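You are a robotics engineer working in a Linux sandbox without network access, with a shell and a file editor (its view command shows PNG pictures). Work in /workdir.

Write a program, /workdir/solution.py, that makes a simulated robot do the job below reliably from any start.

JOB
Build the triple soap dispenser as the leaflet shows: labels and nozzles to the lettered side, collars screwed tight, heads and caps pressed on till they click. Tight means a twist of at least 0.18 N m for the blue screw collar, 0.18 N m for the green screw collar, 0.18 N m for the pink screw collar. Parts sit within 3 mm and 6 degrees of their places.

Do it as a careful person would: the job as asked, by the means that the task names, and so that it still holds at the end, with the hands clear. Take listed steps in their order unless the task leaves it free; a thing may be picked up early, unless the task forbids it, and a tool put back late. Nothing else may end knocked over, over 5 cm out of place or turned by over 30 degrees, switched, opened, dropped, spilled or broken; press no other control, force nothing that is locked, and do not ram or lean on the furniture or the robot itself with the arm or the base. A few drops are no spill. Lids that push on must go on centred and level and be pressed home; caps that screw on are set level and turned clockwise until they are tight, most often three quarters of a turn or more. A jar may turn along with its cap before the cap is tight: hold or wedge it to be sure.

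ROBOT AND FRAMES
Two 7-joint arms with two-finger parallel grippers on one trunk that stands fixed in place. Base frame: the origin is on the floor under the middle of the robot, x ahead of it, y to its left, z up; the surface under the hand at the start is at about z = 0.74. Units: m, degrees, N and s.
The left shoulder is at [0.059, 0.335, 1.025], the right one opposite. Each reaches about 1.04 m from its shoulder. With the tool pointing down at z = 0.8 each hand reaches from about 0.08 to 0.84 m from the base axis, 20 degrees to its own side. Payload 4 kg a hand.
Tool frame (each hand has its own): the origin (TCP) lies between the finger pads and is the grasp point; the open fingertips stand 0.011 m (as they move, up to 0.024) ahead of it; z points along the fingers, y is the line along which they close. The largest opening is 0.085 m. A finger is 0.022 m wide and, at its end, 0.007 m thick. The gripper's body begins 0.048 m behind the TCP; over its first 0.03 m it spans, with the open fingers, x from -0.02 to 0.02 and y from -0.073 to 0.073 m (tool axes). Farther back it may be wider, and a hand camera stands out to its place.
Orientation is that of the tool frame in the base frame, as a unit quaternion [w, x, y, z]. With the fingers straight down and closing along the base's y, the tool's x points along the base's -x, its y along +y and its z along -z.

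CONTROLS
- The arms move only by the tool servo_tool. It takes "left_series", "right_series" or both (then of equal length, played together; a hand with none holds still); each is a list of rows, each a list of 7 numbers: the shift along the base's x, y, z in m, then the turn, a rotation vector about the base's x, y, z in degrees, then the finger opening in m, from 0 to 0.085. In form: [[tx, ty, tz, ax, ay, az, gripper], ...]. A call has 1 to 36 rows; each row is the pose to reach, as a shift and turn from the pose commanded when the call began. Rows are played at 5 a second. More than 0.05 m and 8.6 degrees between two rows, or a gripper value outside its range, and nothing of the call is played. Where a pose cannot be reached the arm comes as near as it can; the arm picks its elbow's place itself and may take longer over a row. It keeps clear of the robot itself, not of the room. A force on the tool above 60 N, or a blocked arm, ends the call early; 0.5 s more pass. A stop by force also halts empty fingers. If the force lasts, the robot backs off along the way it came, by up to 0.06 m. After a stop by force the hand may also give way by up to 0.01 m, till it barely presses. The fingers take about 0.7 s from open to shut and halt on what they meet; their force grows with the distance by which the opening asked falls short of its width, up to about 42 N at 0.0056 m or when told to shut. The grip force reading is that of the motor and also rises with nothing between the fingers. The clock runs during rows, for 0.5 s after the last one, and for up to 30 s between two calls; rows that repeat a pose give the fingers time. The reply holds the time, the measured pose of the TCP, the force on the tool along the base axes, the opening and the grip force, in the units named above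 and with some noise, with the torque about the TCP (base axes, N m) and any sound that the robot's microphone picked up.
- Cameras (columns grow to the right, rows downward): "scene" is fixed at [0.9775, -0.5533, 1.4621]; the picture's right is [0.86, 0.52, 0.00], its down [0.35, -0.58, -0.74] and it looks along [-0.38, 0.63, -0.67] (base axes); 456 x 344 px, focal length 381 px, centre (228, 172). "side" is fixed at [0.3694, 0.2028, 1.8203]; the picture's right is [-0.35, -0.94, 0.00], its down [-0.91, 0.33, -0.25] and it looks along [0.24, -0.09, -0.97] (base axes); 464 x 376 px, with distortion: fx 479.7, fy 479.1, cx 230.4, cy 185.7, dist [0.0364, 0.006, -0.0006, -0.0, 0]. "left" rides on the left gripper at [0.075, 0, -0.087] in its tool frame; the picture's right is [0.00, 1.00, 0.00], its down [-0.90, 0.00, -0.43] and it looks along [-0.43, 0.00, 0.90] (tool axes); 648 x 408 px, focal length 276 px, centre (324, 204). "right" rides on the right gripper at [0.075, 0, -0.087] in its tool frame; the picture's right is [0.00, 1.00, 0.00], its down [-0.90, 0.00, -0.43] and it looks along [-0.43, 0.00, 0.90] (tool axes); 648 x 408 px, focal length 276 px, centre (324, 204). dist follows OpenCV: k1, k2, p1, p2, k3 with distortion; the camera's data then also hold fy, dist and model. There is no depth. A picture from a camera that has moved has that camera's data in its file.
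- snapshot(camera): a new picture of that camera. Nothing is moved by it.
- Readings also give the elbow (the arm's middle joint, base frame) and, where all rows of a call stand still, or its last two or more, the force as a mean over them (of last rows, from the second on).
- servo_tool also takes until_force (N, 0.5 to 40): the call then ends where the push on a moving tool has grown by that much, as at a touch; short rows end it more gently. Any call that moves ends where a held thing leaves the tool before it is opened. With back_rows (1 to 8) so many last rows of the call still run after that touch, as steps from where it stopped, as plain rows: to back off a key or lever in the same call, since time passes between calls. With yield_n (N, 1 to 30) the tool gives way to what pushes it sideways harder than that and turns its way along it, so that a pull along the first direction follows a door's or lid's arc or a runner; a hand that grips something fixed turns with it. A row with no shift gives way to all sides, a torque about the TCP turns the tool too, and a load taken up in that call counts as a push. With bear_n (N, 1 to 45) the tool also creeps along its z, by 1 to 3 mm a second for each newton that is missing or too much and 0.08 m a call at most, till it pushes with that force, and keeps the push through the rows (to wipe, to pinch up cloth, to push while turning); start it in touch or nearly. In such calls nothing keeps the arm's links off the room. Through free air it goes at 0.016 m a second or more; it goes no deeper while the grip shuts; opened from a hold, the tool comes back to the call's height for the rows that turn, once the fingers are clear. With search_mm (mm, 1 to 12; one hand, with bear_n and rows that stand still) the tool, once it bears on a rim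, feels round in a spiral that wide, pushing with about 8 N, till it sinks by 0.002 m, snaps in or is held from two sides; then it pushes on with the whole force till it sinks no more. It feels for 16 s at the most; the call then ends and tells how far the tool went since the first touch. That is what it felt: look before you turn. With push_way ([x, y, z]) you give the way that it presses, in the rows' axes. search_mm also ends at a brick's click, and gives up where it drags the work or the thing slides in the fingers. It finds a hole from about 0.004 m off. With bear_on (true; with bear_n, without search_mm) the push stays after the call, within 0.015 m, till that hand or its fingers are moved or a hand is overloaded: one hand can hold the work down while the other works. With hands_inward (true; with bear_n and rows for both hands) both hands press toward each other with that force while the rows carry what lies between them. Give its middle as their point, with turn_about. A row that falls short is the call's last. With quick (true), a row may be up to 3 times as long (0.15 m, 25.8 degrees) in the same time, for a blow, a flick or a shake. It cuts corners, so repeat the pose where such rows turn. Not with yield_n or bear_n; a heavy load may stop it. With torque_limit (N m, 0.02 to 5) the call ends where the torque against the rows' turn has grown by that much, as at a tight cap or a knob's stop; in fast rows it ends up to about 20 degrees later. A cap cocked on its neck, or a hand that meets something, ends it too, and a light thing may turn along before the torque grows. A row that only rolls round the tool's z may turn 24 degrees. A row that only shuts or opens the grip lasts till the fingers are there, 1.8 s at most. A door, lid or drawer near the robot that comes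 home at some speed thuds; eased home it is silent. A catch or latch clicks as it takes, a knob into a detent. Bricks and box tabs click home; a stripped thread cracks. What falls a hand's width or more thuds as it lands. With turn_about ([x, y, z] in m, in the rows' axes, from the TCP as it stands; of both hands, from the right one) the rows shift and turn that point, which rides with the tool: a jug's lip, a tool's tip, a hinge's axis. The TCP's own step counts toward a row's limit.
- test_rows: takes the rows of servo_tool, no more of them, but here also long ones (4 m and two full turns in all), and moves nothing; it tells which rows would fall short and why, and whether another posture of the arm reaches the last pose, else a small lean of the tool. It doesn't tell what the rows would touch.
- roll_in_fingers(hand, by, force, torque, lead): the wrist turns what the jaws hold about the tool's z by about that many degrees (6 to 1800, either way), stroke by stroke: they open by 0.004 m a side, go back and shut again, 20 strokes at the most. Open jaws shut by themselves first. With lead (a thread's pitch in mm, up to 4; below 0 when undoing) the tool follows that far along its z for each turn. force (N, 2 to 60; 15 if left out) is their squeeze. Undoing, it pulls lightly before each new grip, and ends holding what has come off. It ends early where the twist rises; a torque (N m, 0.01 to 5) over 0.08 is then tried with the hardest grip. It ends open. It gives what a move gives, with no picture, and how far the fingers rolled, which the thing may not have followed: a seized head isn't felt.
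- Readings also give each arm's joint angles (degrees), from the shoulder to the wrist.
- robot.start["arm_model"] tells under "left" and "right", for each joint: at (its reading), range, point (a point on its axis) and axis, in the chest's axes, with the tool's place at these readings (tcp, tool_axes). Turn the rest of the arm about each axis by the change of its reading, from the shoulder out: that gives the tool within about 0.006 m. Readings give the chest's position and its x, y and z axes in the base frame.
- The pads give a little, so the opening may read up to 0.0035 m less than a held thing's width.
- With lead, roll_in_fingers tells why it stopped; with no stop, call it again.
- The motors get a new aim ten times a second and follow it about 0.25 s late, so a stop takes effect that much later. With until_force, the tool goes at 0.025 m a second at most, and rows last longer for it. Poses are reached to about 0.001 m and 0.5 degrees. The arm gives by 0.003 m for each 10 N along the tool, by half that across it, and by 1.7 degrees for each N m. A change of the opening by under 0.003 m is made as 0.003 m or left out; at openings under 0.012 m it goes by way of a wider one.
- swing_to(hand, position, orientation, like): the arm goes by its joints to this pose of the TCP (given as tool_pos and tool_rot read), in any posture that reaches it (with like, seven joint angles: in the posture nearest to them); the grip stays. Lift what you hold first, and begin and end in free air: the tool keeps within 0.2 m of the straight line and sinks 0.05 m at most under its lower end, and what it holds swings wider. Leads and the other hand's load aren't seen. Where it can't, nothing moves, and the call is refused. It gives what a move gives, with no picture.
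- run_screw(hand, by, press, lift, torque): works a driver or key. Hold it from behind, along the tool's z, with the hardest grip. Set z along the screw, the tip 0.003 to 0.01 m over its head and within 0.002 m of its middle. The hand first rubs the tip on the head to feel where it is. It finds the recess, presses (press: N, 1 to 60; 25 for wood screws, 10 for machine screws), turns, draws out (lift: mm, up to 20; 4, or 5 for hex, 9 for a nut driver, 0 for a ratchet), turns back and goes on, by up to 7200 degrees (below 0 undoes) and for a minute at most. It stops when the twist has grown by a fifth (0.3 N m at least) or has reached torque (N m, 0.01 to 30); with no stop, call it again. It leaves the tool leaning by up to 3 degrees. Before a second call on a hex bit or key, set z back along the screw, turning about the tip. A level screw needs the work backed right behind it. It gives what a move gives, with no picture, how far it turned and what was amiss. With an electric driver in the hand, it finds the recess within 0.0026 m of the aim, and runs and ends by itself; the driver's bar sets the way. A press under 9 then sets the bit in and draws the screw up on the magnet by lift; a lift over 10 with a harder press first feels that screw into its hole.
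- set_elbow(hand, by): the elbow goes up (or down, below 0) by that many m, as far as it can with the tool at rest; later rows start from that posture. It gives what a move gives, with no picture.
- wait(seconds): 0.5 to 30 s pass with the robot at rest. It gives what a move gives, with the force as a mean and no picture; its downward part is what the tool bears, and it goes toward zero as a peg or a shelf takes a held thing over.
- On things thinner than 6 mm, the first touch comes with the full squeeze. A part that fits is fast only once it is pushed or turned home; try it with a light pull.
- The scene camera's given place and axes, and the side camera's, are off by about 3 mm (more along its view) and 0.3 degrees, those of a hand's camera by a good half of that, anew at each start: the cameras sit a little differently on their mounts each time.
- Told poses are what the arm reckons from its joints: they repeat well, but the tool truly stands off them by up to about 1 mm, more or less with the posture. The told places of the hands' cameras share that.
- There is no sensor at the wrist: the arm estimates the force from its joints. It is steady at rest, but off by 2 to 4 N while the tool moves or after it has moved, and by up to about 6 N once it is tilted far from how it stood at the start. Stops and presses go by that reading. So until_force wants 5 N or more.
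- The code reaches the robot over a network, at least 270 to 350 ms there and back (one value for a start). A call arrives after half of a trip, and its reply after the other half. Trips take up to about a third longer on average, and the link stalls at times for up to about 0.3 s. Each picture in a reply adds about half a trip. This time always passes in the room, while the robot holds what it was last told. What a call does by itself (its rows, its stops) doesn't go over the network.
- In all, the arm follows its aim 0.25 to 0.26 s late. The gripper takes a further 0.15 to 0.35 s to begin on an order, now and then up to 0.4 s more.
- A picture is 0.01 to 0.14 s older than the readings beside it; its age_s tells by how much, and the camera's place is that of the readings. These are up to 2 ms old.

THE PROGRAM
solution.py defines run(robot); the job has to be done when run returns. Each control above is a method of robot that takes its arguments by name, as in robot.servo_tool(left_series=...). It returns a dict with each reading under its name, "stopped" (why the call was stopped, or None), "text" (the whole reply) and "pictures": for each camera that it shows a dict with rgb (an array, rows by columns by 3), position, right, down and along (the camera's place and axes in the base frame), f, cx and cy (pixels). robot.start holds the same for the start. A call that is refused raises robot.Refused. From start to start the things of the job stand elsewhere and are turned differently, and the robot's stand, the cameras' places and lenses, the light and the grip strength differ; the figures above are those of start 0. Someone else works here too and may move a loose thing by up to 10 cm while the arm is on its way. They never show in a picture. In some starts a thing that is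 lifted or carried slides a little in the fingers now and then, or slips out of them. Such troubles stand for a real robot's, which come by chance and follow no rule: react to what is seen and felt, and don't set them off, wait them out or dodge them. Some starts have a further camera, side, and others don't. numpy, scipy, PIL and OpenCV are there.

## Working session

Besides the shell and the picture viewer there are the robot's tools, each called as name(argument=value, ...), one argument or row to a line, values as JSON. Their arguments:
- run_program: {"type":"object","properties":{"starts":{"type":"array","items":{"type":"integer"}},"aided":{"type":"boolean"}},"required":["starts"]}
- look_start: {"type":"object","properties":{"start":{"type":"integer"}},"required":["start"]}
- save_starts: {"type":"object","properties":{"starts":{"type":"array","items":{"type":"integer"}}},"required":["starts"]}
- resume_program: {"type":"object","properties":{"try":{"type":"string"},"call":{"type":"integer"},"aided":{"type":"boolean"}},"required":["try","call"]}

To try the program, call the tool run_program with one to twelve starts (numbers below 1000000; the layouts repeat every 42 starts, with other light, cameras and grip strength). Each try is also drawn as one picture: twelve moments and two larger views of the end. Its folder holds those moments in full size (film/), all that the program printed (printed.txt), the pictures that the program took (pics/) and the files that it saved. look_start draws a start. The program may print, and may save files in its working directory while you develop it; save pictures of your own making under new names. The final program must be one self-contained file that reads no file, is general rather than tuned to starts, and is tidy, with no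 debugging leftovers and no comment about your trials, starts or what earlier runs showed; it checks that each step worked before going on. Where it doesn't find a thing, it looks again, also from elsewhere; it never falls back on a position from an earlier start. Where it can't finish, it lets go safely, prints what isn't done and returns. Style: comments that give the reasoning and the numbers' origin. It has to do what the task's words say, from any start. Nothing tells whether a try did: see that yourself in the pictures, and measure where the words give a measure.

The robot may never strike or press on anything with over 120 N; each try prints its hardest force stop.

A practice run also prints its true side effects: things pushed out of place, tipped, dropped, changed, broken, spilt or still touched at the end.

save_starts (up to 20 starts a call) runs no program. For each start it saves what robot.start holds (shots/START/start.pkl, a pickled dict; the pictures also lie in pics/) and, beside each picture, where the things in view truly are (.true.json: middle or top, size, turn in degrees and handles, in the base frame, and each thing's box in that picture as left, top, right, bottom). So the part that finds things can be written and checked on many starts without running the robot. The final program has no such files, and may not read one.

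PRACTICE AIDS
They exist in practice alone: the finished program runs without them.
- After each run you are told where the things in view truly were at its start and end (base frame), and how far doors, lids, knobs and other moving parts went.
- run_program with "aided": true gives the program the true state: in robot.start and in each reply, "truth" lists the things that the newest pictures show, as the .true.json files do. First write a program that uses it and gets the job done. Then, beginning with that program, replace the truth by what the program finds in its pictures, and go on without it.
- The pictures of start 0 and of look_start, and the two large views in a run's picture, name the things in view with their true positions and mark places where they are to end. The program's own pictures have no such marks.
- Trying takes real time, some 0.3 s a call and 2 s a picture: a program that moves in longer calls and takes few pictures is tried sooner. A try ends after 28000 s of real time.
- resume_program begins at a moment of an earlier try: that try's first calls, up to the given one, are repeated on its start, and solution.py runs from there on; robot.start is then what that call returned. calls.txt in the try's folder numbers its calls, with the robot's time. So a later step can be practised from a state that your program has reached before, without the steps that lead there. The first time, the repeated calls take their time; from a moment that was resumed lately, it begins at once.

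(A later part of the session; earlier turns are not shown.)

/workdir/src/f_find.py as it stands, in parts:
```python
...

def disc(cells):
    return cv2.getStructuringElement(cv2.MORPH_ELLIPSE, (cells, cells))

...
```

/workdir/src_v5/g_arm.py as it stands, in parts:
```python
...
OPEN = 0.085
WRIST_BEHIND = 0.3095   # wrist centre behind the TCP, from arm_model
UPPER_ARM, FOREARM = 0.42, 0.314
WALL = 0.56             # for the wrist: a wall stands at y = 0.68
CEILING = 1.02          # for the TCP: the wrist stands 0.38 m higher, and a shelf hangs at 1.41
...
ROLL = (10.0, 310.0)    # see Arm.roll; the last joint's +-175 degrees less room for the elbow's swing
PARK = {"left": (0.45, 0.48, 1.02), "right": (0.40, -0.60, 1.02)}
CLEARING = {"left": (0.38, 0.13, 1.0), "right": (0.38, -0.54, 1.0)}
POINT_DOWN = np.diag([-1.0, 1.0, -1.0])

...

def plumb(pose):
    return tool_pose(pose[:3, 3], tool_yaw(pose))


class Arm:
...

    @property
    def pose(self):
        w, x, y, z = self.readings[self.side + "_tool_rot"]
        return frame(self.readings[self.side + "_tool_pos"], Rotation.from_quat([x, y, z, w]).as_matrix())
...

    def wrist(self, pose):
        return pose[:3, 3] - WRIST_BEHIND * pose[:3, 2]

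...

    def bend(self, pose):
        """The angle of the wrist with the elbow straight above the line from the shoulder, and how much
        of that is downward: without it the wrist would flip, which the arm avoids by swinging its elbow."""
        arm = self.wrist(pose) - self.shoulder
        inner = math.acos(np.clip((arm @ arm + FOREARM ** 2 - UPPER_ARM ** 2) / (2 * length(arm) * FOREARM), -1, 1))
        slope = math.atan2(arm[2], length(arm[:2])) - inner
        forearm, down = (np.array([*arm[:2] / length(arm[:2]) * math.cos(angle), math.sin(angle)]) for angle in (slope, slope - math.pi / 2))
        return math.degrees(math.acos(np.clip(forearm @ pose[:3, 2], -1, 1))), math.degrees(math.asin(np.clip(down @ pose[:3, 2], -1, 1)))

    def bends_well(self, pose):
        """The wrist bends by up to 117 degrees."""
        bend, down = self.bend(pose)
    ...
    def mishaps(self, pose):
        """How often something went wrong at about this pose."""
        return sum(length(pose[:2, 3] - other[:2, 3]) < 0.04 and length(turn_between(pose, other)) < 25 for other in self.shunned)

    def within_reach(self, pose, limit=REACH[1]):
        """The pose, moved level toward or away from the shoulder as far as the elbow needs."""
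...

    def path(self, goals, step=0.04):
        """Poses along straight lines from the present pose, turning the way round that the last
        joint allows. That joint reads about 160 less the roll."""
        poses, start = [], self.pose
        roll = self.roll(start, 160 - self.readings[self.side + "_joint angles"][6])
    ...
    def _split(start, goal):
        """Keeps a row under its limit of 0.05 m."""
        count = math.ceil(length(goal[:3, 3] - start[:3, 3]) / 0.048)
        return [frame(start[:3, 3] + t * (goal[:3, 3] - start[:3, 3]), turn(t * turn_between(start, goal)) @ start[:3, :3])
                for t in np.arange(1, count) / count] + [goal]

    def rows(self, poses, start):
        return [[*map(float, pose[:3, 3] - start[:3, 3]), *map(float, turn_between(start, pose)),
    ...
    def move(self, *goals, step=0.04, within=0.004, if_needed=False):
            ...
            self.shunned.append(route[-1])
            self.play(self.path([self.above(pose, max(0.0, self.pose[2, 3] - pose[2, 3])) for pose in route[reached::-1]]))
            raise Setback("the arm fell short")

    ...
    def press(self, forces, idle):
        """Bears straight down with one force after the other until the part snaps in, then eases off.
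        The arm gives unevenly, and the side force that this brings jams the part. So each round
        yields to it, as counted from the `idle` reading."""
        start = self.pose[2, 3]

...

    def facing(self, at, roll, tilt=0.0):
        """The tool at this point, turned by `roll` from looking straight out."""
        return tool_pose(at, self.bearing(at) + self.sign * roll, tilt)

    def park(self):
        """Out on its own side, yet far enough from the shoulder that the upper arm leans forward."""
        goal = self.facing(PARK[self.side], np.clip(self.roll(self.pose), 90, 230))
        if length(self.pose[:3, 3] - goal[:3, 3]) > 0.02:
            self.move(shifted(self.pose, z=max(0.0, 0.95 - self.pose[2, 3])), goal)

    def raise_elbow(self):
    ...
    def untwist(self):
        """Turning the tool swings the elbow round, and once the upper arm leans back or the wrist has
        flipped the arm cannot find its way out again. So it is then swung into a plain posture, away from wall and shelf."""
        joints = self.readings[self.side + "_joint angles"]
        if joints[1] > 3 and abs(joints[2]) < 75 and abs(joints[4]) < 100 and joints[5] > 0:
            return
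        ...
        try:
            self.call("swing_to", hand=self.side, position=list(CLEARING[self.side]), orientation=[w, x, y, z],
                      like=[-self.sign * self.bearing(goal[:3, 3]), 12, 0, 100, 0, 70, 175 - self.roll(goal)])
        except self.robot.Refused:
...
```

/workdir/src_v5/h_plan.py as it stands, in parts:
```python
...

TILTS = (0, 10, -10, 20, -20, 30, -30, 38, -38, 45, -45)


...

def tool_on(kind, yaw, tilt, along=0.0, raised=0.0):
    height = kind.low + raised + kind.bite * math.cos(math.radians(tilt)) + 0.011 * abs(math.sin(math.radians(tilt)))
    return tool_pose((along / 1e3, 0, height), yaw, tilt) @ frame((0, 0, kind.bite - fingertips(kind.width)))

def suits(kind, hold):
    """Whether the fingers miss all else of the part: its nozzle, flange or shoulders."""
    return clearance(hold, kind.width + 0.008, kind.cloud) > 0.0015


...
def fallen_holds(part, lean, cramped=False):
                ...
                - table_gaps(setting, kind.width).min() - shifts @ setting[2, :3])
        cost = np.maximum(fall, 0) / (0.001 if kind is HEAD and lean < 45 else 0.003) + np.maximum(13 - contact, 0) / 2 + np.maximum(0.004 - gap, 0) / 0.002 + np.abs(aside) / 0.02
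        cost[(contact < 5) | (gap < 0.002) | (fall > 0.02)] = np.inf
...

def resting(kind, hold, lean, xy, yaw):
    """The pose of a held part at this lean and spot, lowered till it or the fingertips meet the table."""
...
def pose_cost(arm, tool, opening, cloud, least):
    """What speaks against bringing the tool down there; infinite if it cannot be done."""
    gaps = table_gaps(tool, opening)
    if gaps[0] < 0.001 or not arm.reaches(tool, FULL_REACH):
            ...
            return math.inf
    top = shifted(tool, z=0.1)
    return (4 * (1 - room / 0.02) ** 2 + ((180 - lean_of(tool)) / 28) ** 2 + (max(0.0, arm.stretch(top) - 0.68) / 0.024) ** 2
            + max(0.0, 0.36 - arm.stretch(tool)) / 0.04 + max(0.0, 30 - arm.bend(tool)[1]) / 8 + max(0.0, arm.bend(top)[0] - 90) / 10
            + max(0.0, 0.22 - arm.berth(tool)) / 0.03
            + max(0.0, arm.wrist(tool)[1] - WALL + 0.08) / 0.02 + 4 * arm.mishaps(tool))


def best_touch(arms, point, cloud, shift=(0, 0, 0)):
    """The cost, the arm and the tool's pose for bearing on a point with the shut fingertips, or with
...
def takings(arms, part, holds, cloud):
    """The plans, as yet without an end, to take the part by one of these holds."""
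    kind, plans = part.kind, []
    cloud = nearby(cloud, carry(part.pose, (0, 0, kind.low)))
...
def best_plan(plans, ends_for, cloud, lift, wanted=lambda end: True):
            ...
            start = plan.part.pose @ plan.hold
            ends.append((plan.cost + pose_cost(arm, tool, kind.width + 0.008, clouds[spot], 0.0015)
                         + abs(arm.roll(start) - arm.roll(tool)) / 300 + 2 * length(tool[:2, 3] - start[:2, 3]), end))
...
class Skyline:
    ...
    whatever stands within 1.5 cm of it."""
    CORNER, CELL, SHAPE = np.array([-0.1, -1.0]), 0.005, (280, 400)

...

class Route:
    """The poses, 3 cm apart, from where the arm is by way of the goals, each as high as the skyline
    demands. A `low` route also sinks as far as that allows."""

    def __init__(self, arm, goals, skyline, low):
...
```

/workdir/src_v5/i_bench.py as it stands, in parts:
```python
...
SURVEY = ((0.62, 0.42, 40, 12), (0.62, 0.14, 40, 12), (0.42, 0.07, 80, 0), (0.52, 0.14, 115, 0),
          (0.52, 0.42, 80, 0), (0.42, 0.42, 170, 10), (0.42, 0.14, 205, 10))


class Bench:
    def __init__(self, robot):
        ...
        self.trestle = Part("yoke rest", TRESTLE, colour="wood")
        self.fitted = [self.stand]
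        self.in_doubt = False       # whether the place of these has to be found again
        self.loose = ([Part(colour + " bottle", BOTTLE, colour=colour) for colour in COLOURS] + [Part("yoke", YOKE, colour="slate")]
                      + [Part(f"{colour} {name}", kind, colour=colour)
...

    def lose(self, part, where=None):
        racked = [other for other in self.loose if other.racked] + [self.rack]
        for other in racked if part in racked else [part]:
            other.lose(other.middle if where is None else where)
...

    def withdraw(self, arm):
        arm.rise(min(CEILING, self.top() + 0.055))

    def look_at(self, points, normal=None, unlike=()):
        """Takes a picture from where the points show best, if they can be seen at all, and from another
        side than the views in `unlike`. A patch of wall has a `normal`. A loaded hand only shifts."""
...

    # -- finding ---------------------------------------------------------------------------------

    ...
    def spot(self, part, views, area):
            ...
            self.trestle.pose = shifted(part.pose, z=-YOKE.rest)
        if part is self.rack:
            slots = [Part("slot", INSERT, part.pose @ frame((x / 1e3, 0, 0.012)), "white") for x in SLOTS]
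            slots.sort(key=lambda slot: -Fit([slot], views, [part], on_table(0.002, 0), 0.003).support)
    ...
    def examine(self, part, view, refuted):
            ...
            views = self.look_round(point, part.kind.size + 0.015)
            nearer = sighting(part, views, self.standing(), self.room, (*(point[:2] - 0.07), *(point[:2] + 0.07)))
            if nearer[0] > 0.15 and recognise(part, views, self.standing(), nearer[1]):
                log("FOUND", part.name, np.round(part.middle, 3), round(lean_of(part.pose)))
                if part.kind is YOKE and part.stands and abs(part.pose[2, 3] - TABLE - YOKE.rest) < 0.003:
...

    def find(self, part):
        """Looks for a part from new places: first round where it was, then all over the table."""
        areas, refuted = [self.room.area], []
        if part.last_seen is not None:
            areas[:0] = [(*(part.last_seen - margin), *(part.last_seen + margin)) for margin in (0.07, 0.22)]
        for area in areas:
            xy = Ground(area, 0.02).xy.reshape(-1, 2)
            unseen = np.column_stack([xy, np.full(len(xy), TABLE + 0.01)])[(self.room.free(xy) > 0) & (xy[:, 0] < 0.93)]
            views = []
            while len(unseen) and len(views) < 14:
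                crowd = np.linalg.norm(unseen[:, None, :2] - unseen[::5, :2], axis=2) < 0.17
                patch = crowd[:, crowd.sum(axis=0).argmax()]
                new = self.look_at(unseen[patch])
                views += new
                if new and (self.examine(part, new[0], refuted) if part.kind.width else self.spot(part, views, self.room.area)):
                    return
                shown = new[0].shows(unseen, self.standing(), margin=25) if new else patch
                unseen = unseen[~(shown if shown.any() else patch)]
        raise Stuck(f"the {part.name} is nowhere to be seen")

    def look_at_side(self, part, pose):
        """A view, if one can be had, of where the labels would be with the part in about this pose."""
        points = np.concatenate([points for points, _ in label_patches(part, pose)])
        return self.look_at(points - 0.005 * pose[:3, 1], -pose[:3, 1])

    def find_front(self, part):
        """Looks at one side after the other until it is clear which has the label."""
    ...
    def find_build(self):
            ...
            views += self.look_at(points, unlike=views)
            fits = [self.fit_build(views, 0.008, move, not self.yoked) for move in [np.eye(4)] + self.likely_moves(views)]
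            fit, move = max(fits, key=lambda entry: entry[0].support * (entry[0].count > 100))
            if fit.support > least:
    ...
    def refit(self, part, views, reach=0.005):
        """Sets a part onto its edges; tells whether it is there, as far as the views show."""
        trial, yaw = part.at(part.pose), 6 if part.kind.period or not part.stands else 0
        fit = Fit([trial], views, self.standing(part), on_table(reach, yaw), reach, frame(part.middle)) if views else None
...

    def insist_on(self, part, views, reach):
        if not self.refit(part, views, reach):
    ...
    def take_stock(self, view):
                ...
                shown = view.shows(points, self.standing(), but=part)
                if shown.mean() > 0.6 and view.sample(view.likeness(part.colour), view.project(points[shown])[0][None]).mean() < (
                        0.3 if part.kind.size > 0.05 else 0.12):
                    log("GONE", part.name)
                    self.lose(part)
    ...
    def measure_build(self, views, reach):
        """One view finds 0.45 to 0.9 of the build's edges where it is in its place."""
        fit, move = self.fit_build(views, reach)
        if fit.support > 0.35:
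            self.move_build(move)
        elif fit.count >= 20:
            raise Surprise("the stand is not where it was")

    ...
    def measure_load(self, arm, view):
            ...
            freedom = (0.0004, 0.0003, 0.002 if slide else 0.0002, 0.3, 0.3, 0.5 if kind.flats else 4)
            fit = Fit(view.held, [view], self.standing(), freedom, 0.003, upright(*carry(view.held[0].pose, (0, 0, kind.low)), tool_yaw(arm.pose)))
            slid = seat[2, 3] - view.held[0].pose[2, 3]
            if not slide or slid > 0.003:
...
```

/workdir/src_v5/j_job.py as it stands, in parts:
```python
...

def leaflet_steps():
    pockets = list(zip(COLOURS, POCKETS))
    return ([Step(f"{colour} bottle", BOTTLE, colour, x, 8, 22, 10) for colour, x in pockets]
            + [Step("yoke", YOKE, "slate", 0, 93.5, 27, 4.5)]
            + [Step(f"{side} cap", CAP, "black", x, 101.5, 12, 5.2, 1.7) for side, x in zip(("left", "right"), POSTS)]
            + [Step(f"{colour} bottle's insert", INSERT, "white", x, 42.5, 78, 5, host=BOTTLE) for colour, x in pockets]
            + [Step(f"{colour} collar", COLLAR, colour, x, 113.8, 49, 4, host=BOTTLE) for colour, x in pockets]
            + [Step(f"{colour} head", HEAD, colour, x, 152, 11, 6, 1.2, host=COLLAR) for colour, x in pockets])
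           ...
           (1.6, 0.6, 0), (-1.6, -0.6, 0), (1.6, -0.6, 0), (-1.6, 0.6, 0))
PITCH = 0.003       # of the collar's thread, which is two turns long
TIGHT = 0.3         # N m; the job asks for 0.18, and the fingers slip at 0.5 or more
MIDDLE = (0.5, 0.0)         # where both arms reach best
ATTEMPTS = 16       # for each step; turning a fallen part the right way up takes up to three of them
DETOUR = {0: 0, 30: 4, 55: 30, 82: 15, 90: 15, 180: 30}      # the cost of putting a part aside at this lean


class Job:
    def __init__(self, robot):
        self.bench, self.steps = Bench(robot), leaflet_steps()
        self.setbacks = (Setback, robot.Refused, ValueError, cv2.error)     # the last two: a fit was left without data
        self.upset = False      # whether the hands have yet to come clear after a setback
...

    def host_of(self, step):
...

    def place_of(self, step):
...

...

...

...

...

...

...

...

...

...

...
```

View /workdir/view/held.png

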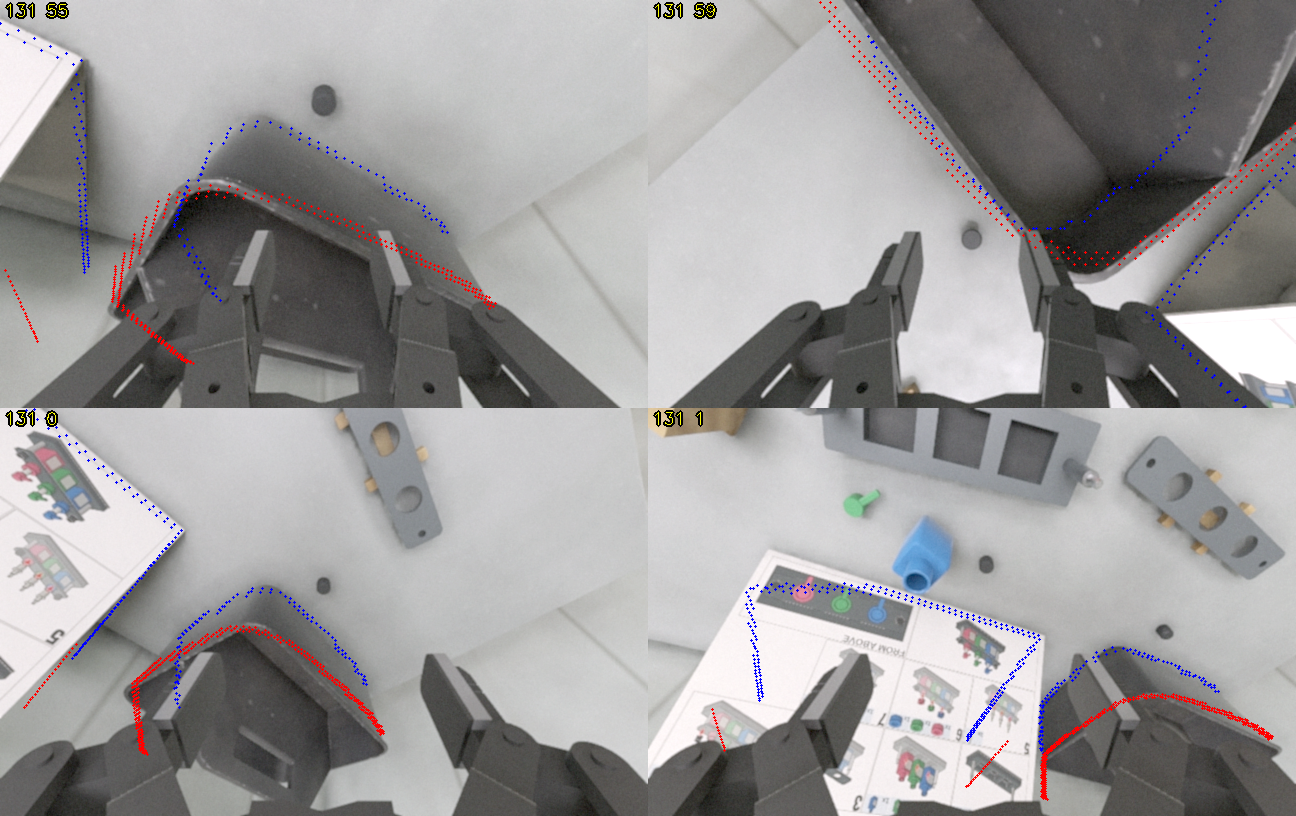

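```bash
cd /workdir && cat > /tmp/t2.py <<'EOF'
exec(open('/workdir/tools/ed.py').read())
# ---- arm
sub('g_arm.py','''WRIST_BEHIND = 0.3095   # wrist centre behind the TCP, from arm_model
UPPER_ARM, FOREARM = 0.42, 0.314
''','''WRIST_BEHIND = 0.3095   # wrist centre behind the TCP; this and the links' lengths are from arm_model
UPPER_ARM, FOREARM = 0.42, 0.314
''')
sub('g_arm.py','''PARK = {"left": (0.45, 0.48, 1.02), "right": (0.40, -0.60, 1.02)}
CLEARING = {"left": (0.38, 0.13, 1.0), "right": (0.38, -0.54, 1.0)}
''','''PARK = {"left": (0.45, 0.48, 1.02), "right": (0.40, -0.60, 1.02)}       # out of the other arm's way
CLEARING = {"left": (0.38, 0.13, 1.0), "right": (0.38, -0.54, 1.0)}     # with room for a swing of the joints
''')
sub('g_arm.py','''def plumb(pose):
''','''def plumb(pose):
    """The same tool pose without its tilt."""
''')
sub('g_arm.py','''    @property
    def pose(self):
        w, x''','''    # -- readings --------------------------------------------------------------------------------

    @property
    def pose(self):
        w, x''')
sub('g_arm.py','''    def wrist(self, pose):
''','''    # -- what it can reach -----------------------------------------------------------------------

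    def wrist(self, pose):
''')
sub('g_arm.py','''    def bend(self, pose):
''','''    def bend(self, pose):
        """The angle of the wrist with the elbow straight above the line from the shoulder, and how much
        of that is downward: without it the wrist would flip, which the arm avoids by swinging its elbow."""
        arm = self.wrist(pose) - self.shoulder
        inner = math.acos(np.clip((arm @ arm + FOREARM ** 2 - UPPER_ARM ** 2) / (2 * length(arm) * FOREARM), -1, 1))
        slope = math.atan2(arm[2], length(arm[:2])) - inner
        forearm, down = (np.array([*unit(arm[:2]) * math.cos(angle), math.sin(angle)])
                         for angle in (slope, slope - math.pi / 2))
        return angle_between(forearm, pose[:3, 2]), 90 - angle_between(down, pose[:3, 2])

''',end='    def bends_well')
sub('g_arm.py','''        return sum(length(pose[:2, 3] - other[:2, 3]) < 0.04 and length(turn_between(pose, other)) < 25 for other in self.shunned)
''','''        return sum(length(pose[:2, 3] - other[:2, 3]) < 0.04 and length(turn_between(pose, other)) < 25
                   for other in self.shunned)
''')
sub('g_arm.py','''    def path(self, goals, step=0.04):
        """Poses along straight lines from the present pose, turning the way round that the last
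        joint allows. That joint reads about 160 less the roll."""
''','''    def facing(self, at, roll, tilt=0.0):
        """The tool at this point, turned by `roll` from looking straight out."""
        return tool_pose(at, self.bearing(at) + self.sign * roll, tilt)

    # -- moving ----------------------------------------------------------------------------------

    def path(self, goals, step=0.04):
        """Poses along straight lines from the present pose, turning the way round that the last
        joint allows, by 8 of the 8.6 degrees that a row may have. That joint reads about 160 less the roll."""
''')
sub('g_arm.py','''    def facing(self, at, roll, tilt=0.0):
        """The tool at this point, turned by `roll` from looking straight out."""
        return tool_pose(at, self.bearing(at) + self.sign * roll, tilt)

    def park''','''    def park''')
sub('g_arm.py','''        count = math.ceil(length(goal[:3, 3] - start[:3, 3]) / 0.048)
''','''        shift, spin = goal[:3, 3] - start[:3, 3], turn_between(start, goal)
        count = math.ceil(length(shift) / 0.048)
        return [frame(start[:3, 3] + t * shift, turn(t * spin) @ start[:3, :3])
                for t in np.arange(1, count) / count] + [goal]

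''',end='    def rows(')
sub('g_arm.py','''            self.play(self.path([self.above(pose, max(0.0, self.pose[2, 3] - pose[2, 3])) for pose in route[reached::-1]]))
''','''            way_back = [self.above(pose, max(0.0, self.pose[2, 3] - pose[2, 3])) for pose in route[reached::-1]]
            self.play(self.path(way_back))
''')
sub('g_arm.py','''        The arm gives unevenly, and the side force that this brings jams the part. So each round
        yields to it, as counted from the `idle` reading."""
''','''        The arm gives unevenly, and the side force that this brings jams the part. So each round yields
        to it, as counted from the `idle` reading, by the 0.25 mm a newton that arm and pads give."""
''')
sub('g_arm.py','''        """Turning the tool swings the elbow round, and once the upper arm leans back or the wrist has
        flipped the arm cannot find its way out again. So it is then swung into a plain posture, away from wall and shelf."""
''','''        """Turning the tool swings the elbow round, and once the upper arm leans back or the wrist has
        flipped the arm cannot find its way out again. So it is then swung into a plain posture, with
        the elbow up, away from wall and shelf."""
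''')
sub('g_arm.py','''        try:
            self.call("swing_to"''','''        with contextlib.suppress(self.robot.Refused):       # it then works on as it is
            self.call("swing_to", hand=self.side, position=list(CLEARING[self.side]), orientation=[w, x, y, z],
                      like=[-self.sign * self.bearing(goal[:3, 3]), 12, 0, 100, 0, 70, 175 - self.roll(goal)])
''',end='')
# ---- plan
sub('h_plan.py','''def tool_on(kind, yaw, tilt, along=0.0, raised=0.0):
''','''def tool_on(kind, yaw, tilt, along=0.0, raised=0.0):
    """A hold from the part's top. A tilt lowers one corner of the 22 mm wide fingertips."""
''')
sub('h_plan.py','''    """Whether the fingers miss all else of the part: its nozzle, flange or shoulders."""
    return clearance(hold, kind.width + 0.008, kind.cloud) > 0.0015
''','''    """Whether the fingers miss all else of the part: its nozzle, flange or shoulders."""
    return clearance(hold, kind.width + RELEASE, kind.cloud) > 0.0015
''')
sub('h_plan.py','''TILTS = (0, 10, -10, 20, -20, 30, -30, 38, -38, 45, -45)
''','''TILTS = (0, 10, -10, 20, -20, 30, -30, 38, -38, 45, -45)        # a tilted tool reaches farther
RELEASE = 0.008     # how far the fingers open to let go: clear of the part, yet of its neighbours too
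''')
sub('h_plan.py','''        cost = np.maximum(fall, 0) / (0.001''','''        cost = (np.maximum(fall, 0) / (0.001 if kind is HEAD and lean < 45 else 0.003) + np.maximum(13 - contact, 0) / 2
                + np.maximum(0.004 - gap, 0) / 0.002 + np.abs(aside) / 0.02)
        cost[(contact < 5) | (gap < 0.002) | (fall > 0.02)] = np.inf
        groups = (np.digitize(aside, (-0.005, 0.005)) + 3 * (contact < 10)) * cramped
        for group in np.unique(groups):
            ranked = ((cost[k] + 10 * abs(taking[2, 1]), centred @ frame(shifts[k]))
                      for k in np.argsort(cost) if groups[k] == group and cost[k] < np.inf)
            holds += itertools.islice((entry for entry in ranked if suits(kind, entry[1])), 1)
    return holds


''',end='def resting(')
sub('h_plan.py','''    """What speaks against bringing the tool down there; infinite if it cannot be done."""
''','''    """What speaks against bringing the tool down there: little room, a tilt, and nearness to any of the
    limits in Arm.reaches. It is infinite if it cannot be done, or only with less room than `least`."""
''')
sub('h_plan.py','''    top = shifted(tool, z=0.1)
''','''    top = shifted(tool, z=0.1)
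    return (4 * (1 - room / 0.02) ** 2 + ((180 - lean_of(tool)) / 28) ** 2 + 4 * arm.mishaps(tool)
            + (max(0.0, arm.stretch(top) - 0.68) / 0.024) ** 2 + max(0.0, 0.36 - arm.stretch(tool)) / 0.04
            + max(0.0, 30 - arm.bend(tool)[1]) / 8 + max(0.0, arm.bend(top)[0] - 90) / 10
            + max(0.0, 0.22 - arm.berth(tool)) / 0.03 + max(0.0, arm.wrist(tool)[1] - WALL + 0.08) / 0.02)


''',end='def best_touch')
sub('h_plan.py','''    """The plans, as yet without an end, to take the part by one of these holds."""
''','''    """The plans, as yet without an end, to take the part by one of these holds. The fingers come down
    12 mm to either side of it, or closer where it is tight."""
''')
sub('h_plan.py','''pose_cost(arm, tool, kind.width + 0.008, clouds[spot], 0.0015)''','''pose_cost(arm, tool, kind.width + RELEASE, clouds[spot], 0.0015)''')
sub('h_plan.py','''    CORNER, CELL, SHAPE''','''    GROUND = Ground((-0.1, -1.0, 1.3, 1.0), 0.005)

    def __init__(self, cloud, floor):
        self.heights = np.full(self.GROUND.shape, floor, np.float32)
        np.maximum.at(self.heights, self.GROUND.cells(cloud[:, :2]), cloud[:, 2])
        self.heights = cv2.dilate(self.heights, disc(7)) + 0.02

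    def lifts(self, arm, tools):
        """How much higher each of these tool poses has to be; below 0 if it could be lower. A bottle
        gets 12 mm more, since it can slide by 24 mm before its neck leaves the pads."""
        points = []
        for box in gripper_boxes(max(arm.width, arm.opening)):
            axes = [np.linspace(low, high, math.ceil((high - low) / 0.02) + 1) for low, high in box.T]
            half = np.stack(np.meshgrid(*axes), axis=-1).reshape(-1, 3)
            points += [half, half * (1, -1, 1)]
        if arm.load:
            points.append(carry(arm.grip, arm.load.kind.cloud - (0, 0, 0.012 if arm.load.kind is BOTTLE else 0)))
        points = np.concatenate(points)
        bodies = (carry(tool, points) for tool in tools)
        return np.array([(self.heights[self.GROUND.cells(body[:, :2])] - body[:, 2]).max() for body in bodies])


''',end='class Route:')
sub('h_plan.py','''    demands. A `low` route also sinks as far as that allows."""
''','''    demands. A `low` route also sinks as far as that allows. `excess` is what the ceiling cuts off."""
''')
# ---- bench
sub('i_bench.py','''        self.loose = ([Part(colour''','''        self.loose = [Part(f"{colour} bottle", BOTTLE, colour=colour) for colour in COLOURS]
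        self.loose += [Part("yoke", YOKE, colour="slate")]
        self.loose += [Part(f"{colour} collar", COLLAR, colour=colour) for colour in COLOURS]
        self.loose += [Part(f"{colour} head", HEAD, colour=colour) for colour in COLOURS]
        self.loose += [Part("cap", CAP, colour="black") for _ in POSTS]
        self.loose += [Part("insert", INSERT, colour="white") for _ in SLOTS]

''',end='''    @property
    def yoked''')
sub('i_bench.py','''        self.fitted = [self.stand]
        self.in_doubt = False       # whether the place of these has to be found again
''','''        self.fitted = [self.stand]      # the build
        self.in_doubt = False           # whether that has to be found again
''')
sub('i_bench.py','''    def lose(self, part, where=None):
''','''    def lose(self, part, where=None):
        """Gives up the part's place; the rack and the inserts in it go together."""
''')
sub('i_bench.py','''    def withdraw(self, arm):
''','''    def withdraw(self, arm):
        """Straight up, till the fingertips are 3 cm above all parts."""
''')
sub('i_bench.py','''    def look_at(self, points, normal=None, unlike=()):
''','''    def viewpoints(self, middle):
        """The arms and the safe tool poses from which to look at this point. A loaded hand only shifts."""
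        loaded = [arm for arm in self.arms if arm.load]
        # Under the ceiling, a held insert clears a fitted one by only a centimetre.
        skyline = Skyline(self.cloud(), self.top() - (0.015 if loaded else 0))
        shifts = np.array(list(itertools.product(np.linspace(-0.08, 0.08, 5), repeat=2)))
        for arm in loaded or self.arms:
            if arm.load:
                tools = [shifted(arm.pose, *shift) for shift in shifts]
            else:
                tools = [arm.facing((*(middle[:2] + 2 * shift), z), roll, tilt) for shift in shifts
                         for z, tilt in ((0.9, 0), (0.9, 25), (1.0, 0)) for roll in range(45, 280, 45)]
            for tool, lift in zip(tools, skyline.lifts(arm, tools)):
                tool = shifted(tool, z=max(lift, 0.0))
                roomy = tool[2, 3] <= CEILING and (arm.load or arm.berth(tool) > 0.22)
                if roomy and arm.reaches(tool) and not arm.mishaps(tool):
                    yield arm, tool

    def look_at(self, points, normal=None, unlike=()):
        """A picture from where the points show best, in a list that is empty if they cannot be seen, and
        from another side than the views in `unlike`. A patch of wall has a `normal`."""
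        parts, middle, options = self.standing(), points.mean(axis=0), []
        for arm, tool in self.viewpoints(middle):
            view = arm.view.from_tool(tool)
            eye = view.pose[:3, 3]
            worth = view.detail(points, parts) * (1 if normal is None else sharpness(view, points, normal))
            for other in unlike:        # in full from 45 degrees apart
                worth *= min(1.0, (1 - unit(eye - middle) @ unit(other.pose[:3, 3] - middle)) / 0.3)
            effort = length(tool[:3, 3] - arm.pose[:3, 3]) + abs(arm.roll(tool) - arm.roll(arm.pose)) / 400
            options.append((worth / (1 + effort + 10 * self.room.hides(middle, eye)), arm, tool))
        worth, arm, tool = max(options, key=lambda option: option[0], default=(0, None, None))
        if worth <= 0:
            return []
        self.travel(arm, tool)
        return [arm.look()]

    def look_round(self, point, radius):
        """Three pictures of what is at this point, from different sides."""
        points = np.array([point + r * heading(angle) for angle in range(0, 360, 45) for r in (radius / 3, radius)])
        views = []
        for _ in range(3):
            views += self.look_at(points, unlike=views)
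        return views

    def look_at_side(self, part, pose):
        """A picture, if one can be had, of where the labels would be with the part in about this pose."""
        points = np.concatenate([points for points, _ in label_patches(part, pose)])
        return self.look_at(points - 0.005 * pose[:3, 1], -pose[:3, 1])

''',end='    # -- finding')
sub('i_bench.py','''    def look_at_side(self, part, pose):
        """A view, if one can be had, of where the labels would be with the part in about this pose."""
        points = np.concatenate([points for points, _ in label_patches(part, pose)])
        return self.look_at(points - 0.005 * pose[:3, 1], -pose[:3, 1])

''','')
sub('i_bench.py','''        if part is self.rack:
            slots = [Part''','''        if part is self.rack:       # the inserts hang 12 mm above the table, in the slots that show them best
            slots = [Part''')
sub('i_bench.py','''            nearer = sighting(part, views, self.standing(), self.room, (*(point[:2] - 0.07), *(point[:2] + 0.07)))
            if nearer[0] > 0.15 and recognise(part, views, self.standing(), nearer[1]):
''','''            contrast, point = sighting(part, views, self.standing(), self.room, square(point[:2], 0.07))
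            if contrast > 0.15 and recognise(part, views, self.standing(), point):
''')
sub('f_find.py','''def disc(cells):
''','''def square(xy, margin):
    """The area this far round a spot."""
    return (*(xy - margin), *(xy + margin))


def disc(cells):
''')
sub('i_bench.py','''    def find(self, part):
''','''    def find(self, part):
        """Looks for a part from new places: first round where it was, then all over the table, as far
        as an arm reaches. What the fingers can take may have fallen over; the stand and rack do not."""
        areas, refuted = [self.room.area], []
        if part.last_seen is not None:
            areas[:0] = [square(part.last_seen, margin) for margin in (0.07, 0.22)]
        for area in areas:
            xy = Ground(area, 0.02).xy.reshape(-1, 2)
            unseen = np.insert(xy[(self.room.free(xy) > 0) & (xy[:, 0] < 0.93)], 2, TABLE + 0.01, axis=1)
            views = []
            while len(unseen) and len(views) < 14:
                crowd = np.linalg.norm(unseen[:, None, :2] - unseen[::5, :2], axis=2) < 0.17    # one picture's worth
                patch = crowd[:, crowd.sum(axis=0).argmax()]
                new = self.look_at(unseen[patch])
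                views += new
                if new and part.kind.width and self.examine(part, new[0], refuted):
                    return
                if new and not part.kind.width and self.spot(part, views, self.room.area):
                    return
                shown = new[0].shows(unseen, self.standing(), margin=25) if new else patch
                unseen = unseen[~(shown if shown.any() else patch)]
        raise Stuck(f"the {part.name} is nowhere to be seen")

''',end='    def find_front')
sub('i_bench.py','''            fits = [self.fit_build(views, 0.008, move, not self.yoked) for move in [np.eye(4)] + self.likely_moves(views)]
''','''            moves = [np.eye(4)] + self.likely_moves(views)
            fits = [self.fit_build(views, 0.008, move, stand_only=not self.yoked) for move in moves]
''')
sub('i_bench.py','''        trial, yaw = part.at(part.pose), 6 if''','''        if not views:
            return True
        trial, yaw = part.at(part.pose), 6 if part.kind.period or not part.stands else 0
        fit = Fit([trial], views, self.standing(part), on_table(reach, yaw), reach, frame(part.middle))
        if fit.count < FEW_EDGES:
            return True
        log("refit", part.name, np.round(fit.moved[[0, 1, 5]] * (1e3, 1e3, 1), 1), round(fit.support, 2), fit.count)
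        if fit.support > THERE:
            part.pose = trial.pose
        return fit.support > THERE

    def confirm(self, part, views):
        """Whether a fitted part is there. An empty neck has much the same edges as an insert's flange,
        but is not white."""
        if part.kind is INSERT:
            ring = carry(part.pose, [(*0.01 * heading(angle)[:2], 0.08) for angle in range(0, 360, 15)])
            white = [view.tint("bare", ring)[view.shows(ring, self.standing(), part)] for view in views]
            if sum(map(np.sum, white)) <= 0.5 * sum(map(len, white)):
                return False
        return self.refit(part, views, 0.003)

''',end='    def insist_on')
sub('i_bench.py','''                if shown.mean() > 0.6 and view.sample(''','''                least = 0.3 if part.kind.size > 0.05 else 0.12
                if shown.mean() > 0.6 and view.tint(part.colour, points[shown]).mean() < least:
''',end='                    log("GONE"')
sub('i_bench.py','''        """One view finds 0.45 to 0.9 of the build's edges where it is in its place."""
        fit, move = self.fit_build(views, reach)
        if fit.support > 0.35:
            self.move_build(move)
        elif fit.count >= 20:
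''','''        fit, move = self.fit_build(views, reach)
        if fit.support > THERE:
            self.move_build(move)
        elif fit.count >= FEW_EDGES:
''')
sub('i_bench.py','''          (0.52, 0.42, 80, 0), (0.42, 0.42, 170, 10), (0.42, 0.14, 205, 10))
''','''          (0.52, 0.42, 80, 0), (0.42, 0.42, 170, 10), (0.42, 0.14, 205, 10))
THERE = 0.35        # the least support of a fit; what is there has 0.45 or more, and chance gives about 0.2
FEW_EDGES = 20      # with fewer edge points in sight, a fit tells nothing
''')
sub('i_bench.py','''            fit = Fit(view.held, [view], self.standing(), freedom, 0.003, upright(*carry(view.held[0].pose, (0, 0, kind.low)), tool_yaw(arm.pose)))
''','''            between_pads = upright(*carry(view.held[0].pose, (0, 0, kind.low)), tool_yaw(arm.pose))
            fit = Fit(view.held, [view], self.standing(), freedom, 0.003, between_pads)
''')
EOF
python3 /tmp/t2.py && grep -n "0\.008" src/j_job.py src/h_plan.py src/i_bench.py | cut -c1-150
```

```text
src/j_job.py:129:                arm.set_fingers(arm.width + 0.008)
src/j_job.py:247:        arm.set_fingers(part.kind.width + 0.008)
src/j_job.py:266:        arm.descend(shifted(tool, z=0.008))
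src/j_job.py:268:        if not arm.feel_to(shifted(tool, z=-0.008), force=6, step=0.004):
src/j_job.py:344:            arm.rise(aim[2, 3] + step.entry + 0.008)
src/j_job.py:435:        arm.set_fingers(COLLAR.width + 0.008)
src/j_job.py:446:        arm.opening = COLLAR.width + 0.008
src/h_plan.py:7:RELEASE = 0.008     # how far the fingers open to let go: clear of the part, yet of its neighbours too
src/i_bench.py:259:            fits = [self.fit_build(views, 0.008, move, stand_only=not self.yoked) for move in moves]
src/i_bench.py:330:        fit = Fit([trial], views, self.standing(bottle), (0.001, 0.001, 0.002, 4, 4, 2), 0.008)
```

```bash
cd /workdir && cat > /tmp/t3.py <<'EOF'
exec(open('/workdir/tools/ed.py').read())
J='j_job.py'
sub(J,'''def leaflet_steps():
''','''def leaflet_steps():
    """Left and right are as seen from the lettered side."""
    pockets, posts = list(zip(COLOURS, POCKETS)), zip(("left", "right"), POSTS)
    return ([Step(f"{colour} bottle", BOTTLE, colour, x, 8, 22, 10) for colour, x in pockets]
            + [Step("yoke", YOKE, "slate", 0, 93.5, 27, 4.5)]
            + [Step(f"{side} cap", CAP, "black", x, 101.5, 12, 5.2, 1.7) for side, x in posts]
''',end='''            + [Step(f"{colour} bottle's insert"''')
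sub(J,'''PITCH = 0.003 ''','''PITCH = 0.003           # of the collar's thread, which is two turns long
TIGHT = 0.3             # N m; the job asks for 0.18, the reading may be off by 0.1, and the fingers slip at 0.5
MIDDLE = (0.5, 0.0)     # where both arms reach best
ATTEMPTS = 16           # for each step; turning a fallen part the right way up takes up to three of them
DETOUR = {0: 0, 30: 4, 55: 30, 82: 15, 90: 15, 180: 30}     # the cost of putting a part aside at this lean


class Job:
    def __init__(self, robot):
        self.bench, self.steps = Bench(robot), leaflet_steps()
        self.setbacks = (Setback, robot.Refused, ValueError, cv2.error)     # the last two: a fit was left without data
        self.upset = False      # whether the hands have yet to come clear after a setback
        self.in_hand = None     # the plan by which the load goes into its place, while that holds good

    def to_do(self):
        return [step for step in self.steps if not step.done]

    def host_of(self, step):
        pocket = carry(self.bench.stand.pose, (step.x, 0, 0))
        return min((part for part in self.bench.fitted if part.kind is step.host),
                   key=lambda part: length(part.pose[:2, 3] - pocket[:2]))

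    def place_of(self, step):
        place = self.bench.stand.pose @ frame((step.x, 0, step.z))
        if step.host:
            place[:2, 3] = self.host_of(step).pose[:2, 3]
        return place

    # -- the course of the work ------------------------------------------------------------------

    def work(self):
        self.persist(self.bench.survey)
        for _ in range(2 * len(self.steps)):        # a step that was done may have to be done again
            self.persist(self.advance)
            if not self.to_do():
                return
        raise Stuck("the parts do not stay in their places")

    def persist(self, action):
        """Repeats the action till it tells that it is done."""
        for _ in range(ATTEMPTS):
            try:
                if self.upset:
                    self.recover()
                if action():
                    return
            except self.setbacks as why:
                print(f"Setback: {why}")
                self.upset = True
                self.bench.in_doubt |= isinstance(why, Surprise)
        raise Stuck("it went wrong too often")

''',end='    def advance(self):')
sub(J,'''                arm.set_fingers(arm.width + 0.008)
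''','''                arm.set_fingers(arm.width + RELEASE)
''')
sub(J,'''        self.upset = False

    # -- choosing''','''        self.upset = False

    def stand_down(self):
        """Puts down what is still held, if need be on whatever is below, and takes the hands away."""
        for arm in self.bench.arms:
            with contextlib.suppress(Stuck, *self.setbacks):
                if arm.load:
                    self.set_down(self.aside_at_once(self.as_held(arm)))
            with contextlib.suppress(*self.setbacks):
                if arm.load:
                    arm.feel_to(shifted(arm.pose, z=TABLE - arm.pose[2, 3]), force=7)
                    self.let_go(arm)
                self.bench.withdraw(arm)
                arm.park()

    # -- choosing''')
sub(J,'''        the usual ones are poor."""
''','''        the usual ones are poor, which they are from a cost of 9 on."""
''')
sub(J,'''        plan = best_plan(plans, lambda hold: [resting(''','''
        def ends_for(hold):
            return [resting(part.kind, hold, lean, xy, yaw) for xy in spots for yaw in range(0, 360, 30)]

        plan = best_plan(plans, ends_for, self.bench.cloud(part), 0.06, wanted)
''',end='''        if plan:
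            plan.cost += DETOUR''')
sub(J,'''    def aside_at_once(self, plans):
''','''    def aside_at_once(self, plans):
        """The same for a part that is already in the hand, at any lean at which it may be let go."""
''')
sub(J,'''            key = (*np.round(there.middle''','''            yaw = round(yaw_of(end) / 20) if part.kind.period else 0
            key = (*np.round(there.middle[:2], 2), *np.round(end[:2, 2], 1), yaw)
''',end='            if key not in costs')
sub(J,'''                best = cheapest([best, self.aside(self.takings(part, lean, thorough=True), lean, helps if part.stands or lean > 45 else lambda end: True)])
''','''                wanted = helps if part.stands or lean > 45 else lambda end: True        # standing it up always helps
                best = cheapest([best, self.aside(self.takings(part, lean, thorough=True), lean, wanted)])
''')
sub(J,'''        """A plan, if there is one, and whether''','''        """A plan, if there is one, and whether it leads into the step's place. Where no one grip suits
        both ends, or the part has fallen over, it leads to an open spot; where no grip reaches, it takes
        a neighbour away."""
        bench, parts = self.bench, self.parts_for(step)
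        if step.kind is BOTTLE and parts[0].stands:
            bench.find_front(parts[0])
        plan = cheapest(self.direct(step, self.takings(part)) for part in parts if part.stands or part.kind is INSERT)
        if plan:
            return plan, True
        for limit in (9, math.inf):
            plan = plan or cheapest(self.onward(step, part, limit) for part in parts)
''',end='        for other in sorted(bench.loose')
sub(J,'''    def take(self, plan):
''','''    def take(self, plan):
        """Comes down on the part in two stages, and sees before each that it is still there."""
''')
sub(J,'''        arm.set_fingers(part.kind.width + 0.008)
''','''        arm.set_fingers(part.kind.width + RELEASE)
''')
sub(J,'''        def gap(shift):
''','''        def gap(shift):
            moved = points + shift
            return min([bench.room.free(moved[:, :2]).min(), 0.05]
                       + [other.kind.shape.distance(carry(inverse(other.pose), moved)).min()
                          for other in bench.standing(part)])

''',end='        for shift in (0.06 * heading')
sub(J,'''    def measure_place(self, step, views, reach):
''','''    def measure_fit(self, step, arm, views, reach):
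        """Measures the load and its place in the same pictures, so that the camera's errors cancel. A
        host stands within a millimetre of its pocket's middle."""
        self.bench.measure_load(arm, views[-1])
        self.bench.measure_build(views, reach)
        if step.host:
            host = self.host_of(step)
            host.pose = frame((*carry(self.bench.stand.pose, (step.x, 0, 0))[:2], host.pose[2, 3]), host.pose[:3, :3])
            self.bench.refit(host, views, 0.002)

    def put(self, step, plan):
        """Sets the load into its place, presses it home if it snaps, and lets go."""
        bench, arm, part = self.bench, plan.arm, plan.part
        spin = upright(0, 0, 0, yaw_of(plan.end) - yaw_of(self.place_of(step)))

        def seated(above=0.0):
            return shifted(self.place_of(step) @ spin @ inverse(arm.grip), z=above)

        bench.travel(arm, seated(step.entry + 0.035), low=True)
        views = [arm.look()]
        self.measure_fit(step, arm, views, 0.005)
        if part.kind in (BOTTLE, YOKE):     # they hide their own place, so that is also looked at from beside it
            along = np.linspace(-0.7, 0.7, 7) * part.kind.shape.radius
            mouth = [(x, y, step.entry + 0.003) for x in along for y in (-0.024, 0, 0.024)]
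            views += bench.look_at(carry(self.place_of(step), mouth))
            self.measure_fit(step, arm, views, 0.003)
            bench.travel(arm, seated(step.entry + 0.035), low=True)
        arm.clicked = False
        idle = self.enter(step, arm, seated, views)
        if step.proud:
            arm.press((14, 18, 22, 26, 30), idle)       # from 26 to 30 N on, it slides in the fingers
        self.let_go(arm)
        part.pose, step.plan = self.place_of(step) @ spin, plan
        bench.loose.remove(part)
        bench.fitted.append(part)

    def enter(self, step, arm, seated, views):
        """Lowers the load till it touches, and tries beside that if it is on a rim. seated(above) is the
        tool's pose by the latest measures. Gives the force read before the touch."""
        for x, y, yaw in RETRIES:
            if arm.pose[2, 3] > seated(step.entry + 0.016)[2, 3]:
                arm.descend(seated(step.entry + 0.012))
            views = views[-2:] + [arm.look()]
            self.measure_fit(step, arm, views, 0.002)
            shift = turn((0, 0, tool_yaw(arm.pose))) @ (x / 1e3, y / 1e3, 0)
            aim = nudge(np.array([*shift, 0, 0, yaw * (step.kind is BOTTLE)]), self.place_of(step)[:3, 3]) @ seated()
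            arm.move(shifted(aim, z=step.entry + 0.004), step=0.01, within=0.0004)
            log("aim", np.round((arm.pose[:3, 3] - aim[:3, 3])[:2] * 1e3, 1), np.round(turn_between(aim, arm.pose), 1))
            idle = arm.force
            touched = arm.feel_to(shifted(aim, z=-0.01), force=8, step=0.004)
            log("TOUCH", x, round((arm.pose[2, 3] - aim[2, 3] - step.proud) * 1e3, 1), np.round((arm.pose[:3, 3] - aim[:3, 3])[:2] * 1e3, 1), np.round(arm.force - idle, 1))
            if not arm.holds(step.kind):
                raise Setback(f"the {arm.load.name} has slipped in the fingers")
            if touched and arm.pose[2, 3] - aim[2, 3] < step.inside:
                return idle
            arm.rise(aim[2, 3] + step.entry + 0.008)
        self.in_hand = None
        arm.shunned.append(arm.pose)
        raise Surprise(f"the {arm.load.name} does not go in")

    def take_back(self, step):
        """Counts the step's part as loose again."""
        self.bench.fitted.remove(step.plan.part)
        self.bench.loose.append(step.plan.part)
        step.plan, step.done, self.in_hand = None, False, None

    def secure(self, step):
        """Checks the part that was just put in, and presses or screws it home if it is not yet."""
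        self.check_place(step)
        if step.proud and not step.plan.arm.clicked:
            self.press_on_top(step.plan)
            self.check_place(step)
        if step.kind is BOTTLE:
            self.check_label(step)
        if step.kind is COLLAR:
            self.screw(step)

    def check_place(self, step):
        """Sees that the part has stayed in its place. The yoke hardly shows against the stand, but was
        felt to go down over pins and necks, which it cannot leave. A head cannot be turned after its
        click, so till then it is held to half of the 6 degrees that the job allows."""
        bench, arm, part = self.bench, step.plan.arm, step.plan.part
        bench.withdraw(arm)
        view = arm.look()
        bench.measure_build([view], 0.002)
        if not (part.kind is YOKE or bench.confirm(part, [view])
                or bench.confirm(part, bench.look_round(part.middle, 0.02))):
            self.take_back(step)
            bench.lose(part)
            raise Setback(f"the {part.name} has not stayed in its place")
        log("FITTED", part.name, np.round((part.pose - self.place_of(step))[:2, 3] * 1e3, 1), round(wrap(yaw_of(part.pose) - yaw_of(self.place_of(step)), part.kind.period or 1), 1), arm.clicked)
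        if part.kind is HEAD and not arm.clicked and abs(wrap(yaw_of(part.pose) - yaw_of(bench.stand.pose))) > 3:
            self.take_back(step)
            raise Setback(f"the {part.name} has turned")

    def check_label(self, step):
        """Sees, where the hands can get a view of it, that a bottle is not plain on the lettered side."""
        bottle = step.plan.part
        views = self.bench.look_at_side(bottle, bottle.pose)
        log("LABEL", round(label_evidence(bottle, bottle.pose, views, self.bench.standing()), 2))
        if label_evidence(bottle, bottle.pose, views, self.bench.standing()) < -0.2:
            self.take_back(step)
            bottle.front_known = False
            raise Setback(f"the label of the {bottle.name} is not on the lettered side")

    def press_on_top(self, plan):
        """With the shut fingertips, up to the 45 N that a push fit may take."""
''',end='        arm, part = plan.arm, plan.part\n        cost, _, tool')
sub(J,'''    def stroke_for(self, collar):
''','''    # -- screwing --------------------------------------------------------------------------------

    def stroke_for(self, collar):
        """The arm and the holds, 8 degrees apart, of the best clockwise stroke round the collar: up to 200
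        of the 290 degrees that the last joint can spare, about their middle. Far from the shoulder only a
        tilted tool reaches, and only over part of the circle."""
        cloud = nearby(self.bench.cloud(collar), carry(collar.pose, (0, 0, 0)))
        low, best = shifted(collar.pose, z=-2 * PITCH), (-math.inf, None, None)
        for arm, tilt in itertools.product(self.bench.arms, (0, 10, -10, 20, -20, 30, -30)):
            start = arm.bearing(collar.pose[:3, 3]) - yaw_of(collar.pose) + arm.sign * 160 + 144
            holds = [tool_on(COLLAR, start - 8 * k, tilt) for k in range(37)]
            tools = [low @ hold for hold in holds]
            free = [arm.reaches(tool) and arm.reaches(shifted(tool, z=0.07)) and arm.stretch(tool) > 0.32
                    and clearance(tool, COLLAR.width + 0.002, cloud) > 0.0008 for tool in tools]
            for first, count in itertools.product(range(37), range(8, 26)):
                if first + count <= 37 and all(free[first:first + count]):
                    worth = (count - abs(tilt) / 2.5 - abs(first + count / 2 - 18) / 4
                             - 10 * abs(arm.stretch(tools[first]) - 0.52))
                    best = max(best, (worth, arm, holds[first:first + count]), key=lambda entry: entry[0])
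        if not best[1]:
            raise Stuck(f"no grip can turn the {collar.name}")
        return best[1:]

    def stroke(self, arm, collar, holds, way):
        """Grips the collar, turns it along the holds (way 1) or back (way -1), and lets go. Gives the
        angle and the last twist, counted from the reading of the open hand. The bottle cannot turn along:
        its square pocket holds it."""
        tools, idle = [collar.pose @ hold for hold in holds[::way]], arm.twist
        arm.move(shifted(arm.pose, z=0.004), shifted(tools[0], z=0.004), tools[0], within=0.001, if_needed=True)
        arm.set_fingers(0)
        if not arm.holds(COLLAR):
            raise Setback(f"the fingers did not close on the {collar.name}")
        # The tool follows the lead with half a millimetre of push; the last two holds are kept for tightening.
        poses = [shifted(tool, z=-0.0005 - way * PITCH * 8 * k / 360) for k, tool in enumerate(tools[:-2])]
''',end='        stopped = arm.play(poses[1:]')
sub(J,'''        arm.set_fingers(COLLAR.width + 0.008)
''','''        arm.set_fingers(COLLAR.width + RELEASE)
''')
sub(J,'''        arm.opening = COLLAR.width + 0.008
''','''        arm.opening = COLLAR.width + RELEASE
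''')
sub(J,'''        raise Setback(f"the {collar.name} did not run down its thread")
''','''        raise Setback(f"the {collar.name} did not run down its thread")


def run(robot):
    job = Job(robot)
    try:
        job.work()
        print("The dispenser is built.")
    except Exception as why:        # whatever the cause, the hands are to end empty and clear
        print(f"Stopped: {why}. Not done: {', '.join(step.name for step in job.to_do())}.")
    job.stand_down()
''',end='')
EOF
python3 /tmp/t3.py && cat > tools/build.sh <<'EOF'
#!/bin/bash
# usage: build.sh [extra files appended]; with none, the log(...) lines are stripped (final build)
cd /workdir
python3 - "$@" <<'PY'
import sys,glob,re
files=sorted(glob.glob('src/*.py'))
parts=[open(f).read().strip('\n') for f in files+sys.argv[1:]]
s='\n\n\n'.join(parts)+'\n'
if not sys.argv[1:]: s=re.sub(r'(?m)^ *log\(.*\n','',s)
open('solution.py','w').write(s)
PY
python3 -m py_compile solution.py
EOF
cat >> dev/trace.py <<'EOF'
_work=Job.work
def _newwork(self):
    try: _work(self)
    except Exception: log(traceback.format_exc()); raise
Job.work=_newwork
EOF
tools/build.sh && awk 'length>120 {print NR": "length": "$0}' solution.py; wc solution.py; grep -n "log" solution.py | head
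```

```text
  2392  16095 129071 solution.py
654:            likeness = cv2.morphologyEx(likeness, cv2.MORPH_CLOSE, disc(13))
836:        leaflet = largest_patch(cv2.morphologyEx(np.uint8(rear & (light > 1.13)), cv2.MORPH_CLOSE, disc(3)))
840:        caddy = largest_patch(cv2.morphologyEx(np.uint8(rear & (light < 0.55)), cv2.MORPH_OPEN, disc(21)))
875:        filled = cv2.morphologyEx(filled, cv2.MORPH_CLOSE, disc(7))
```

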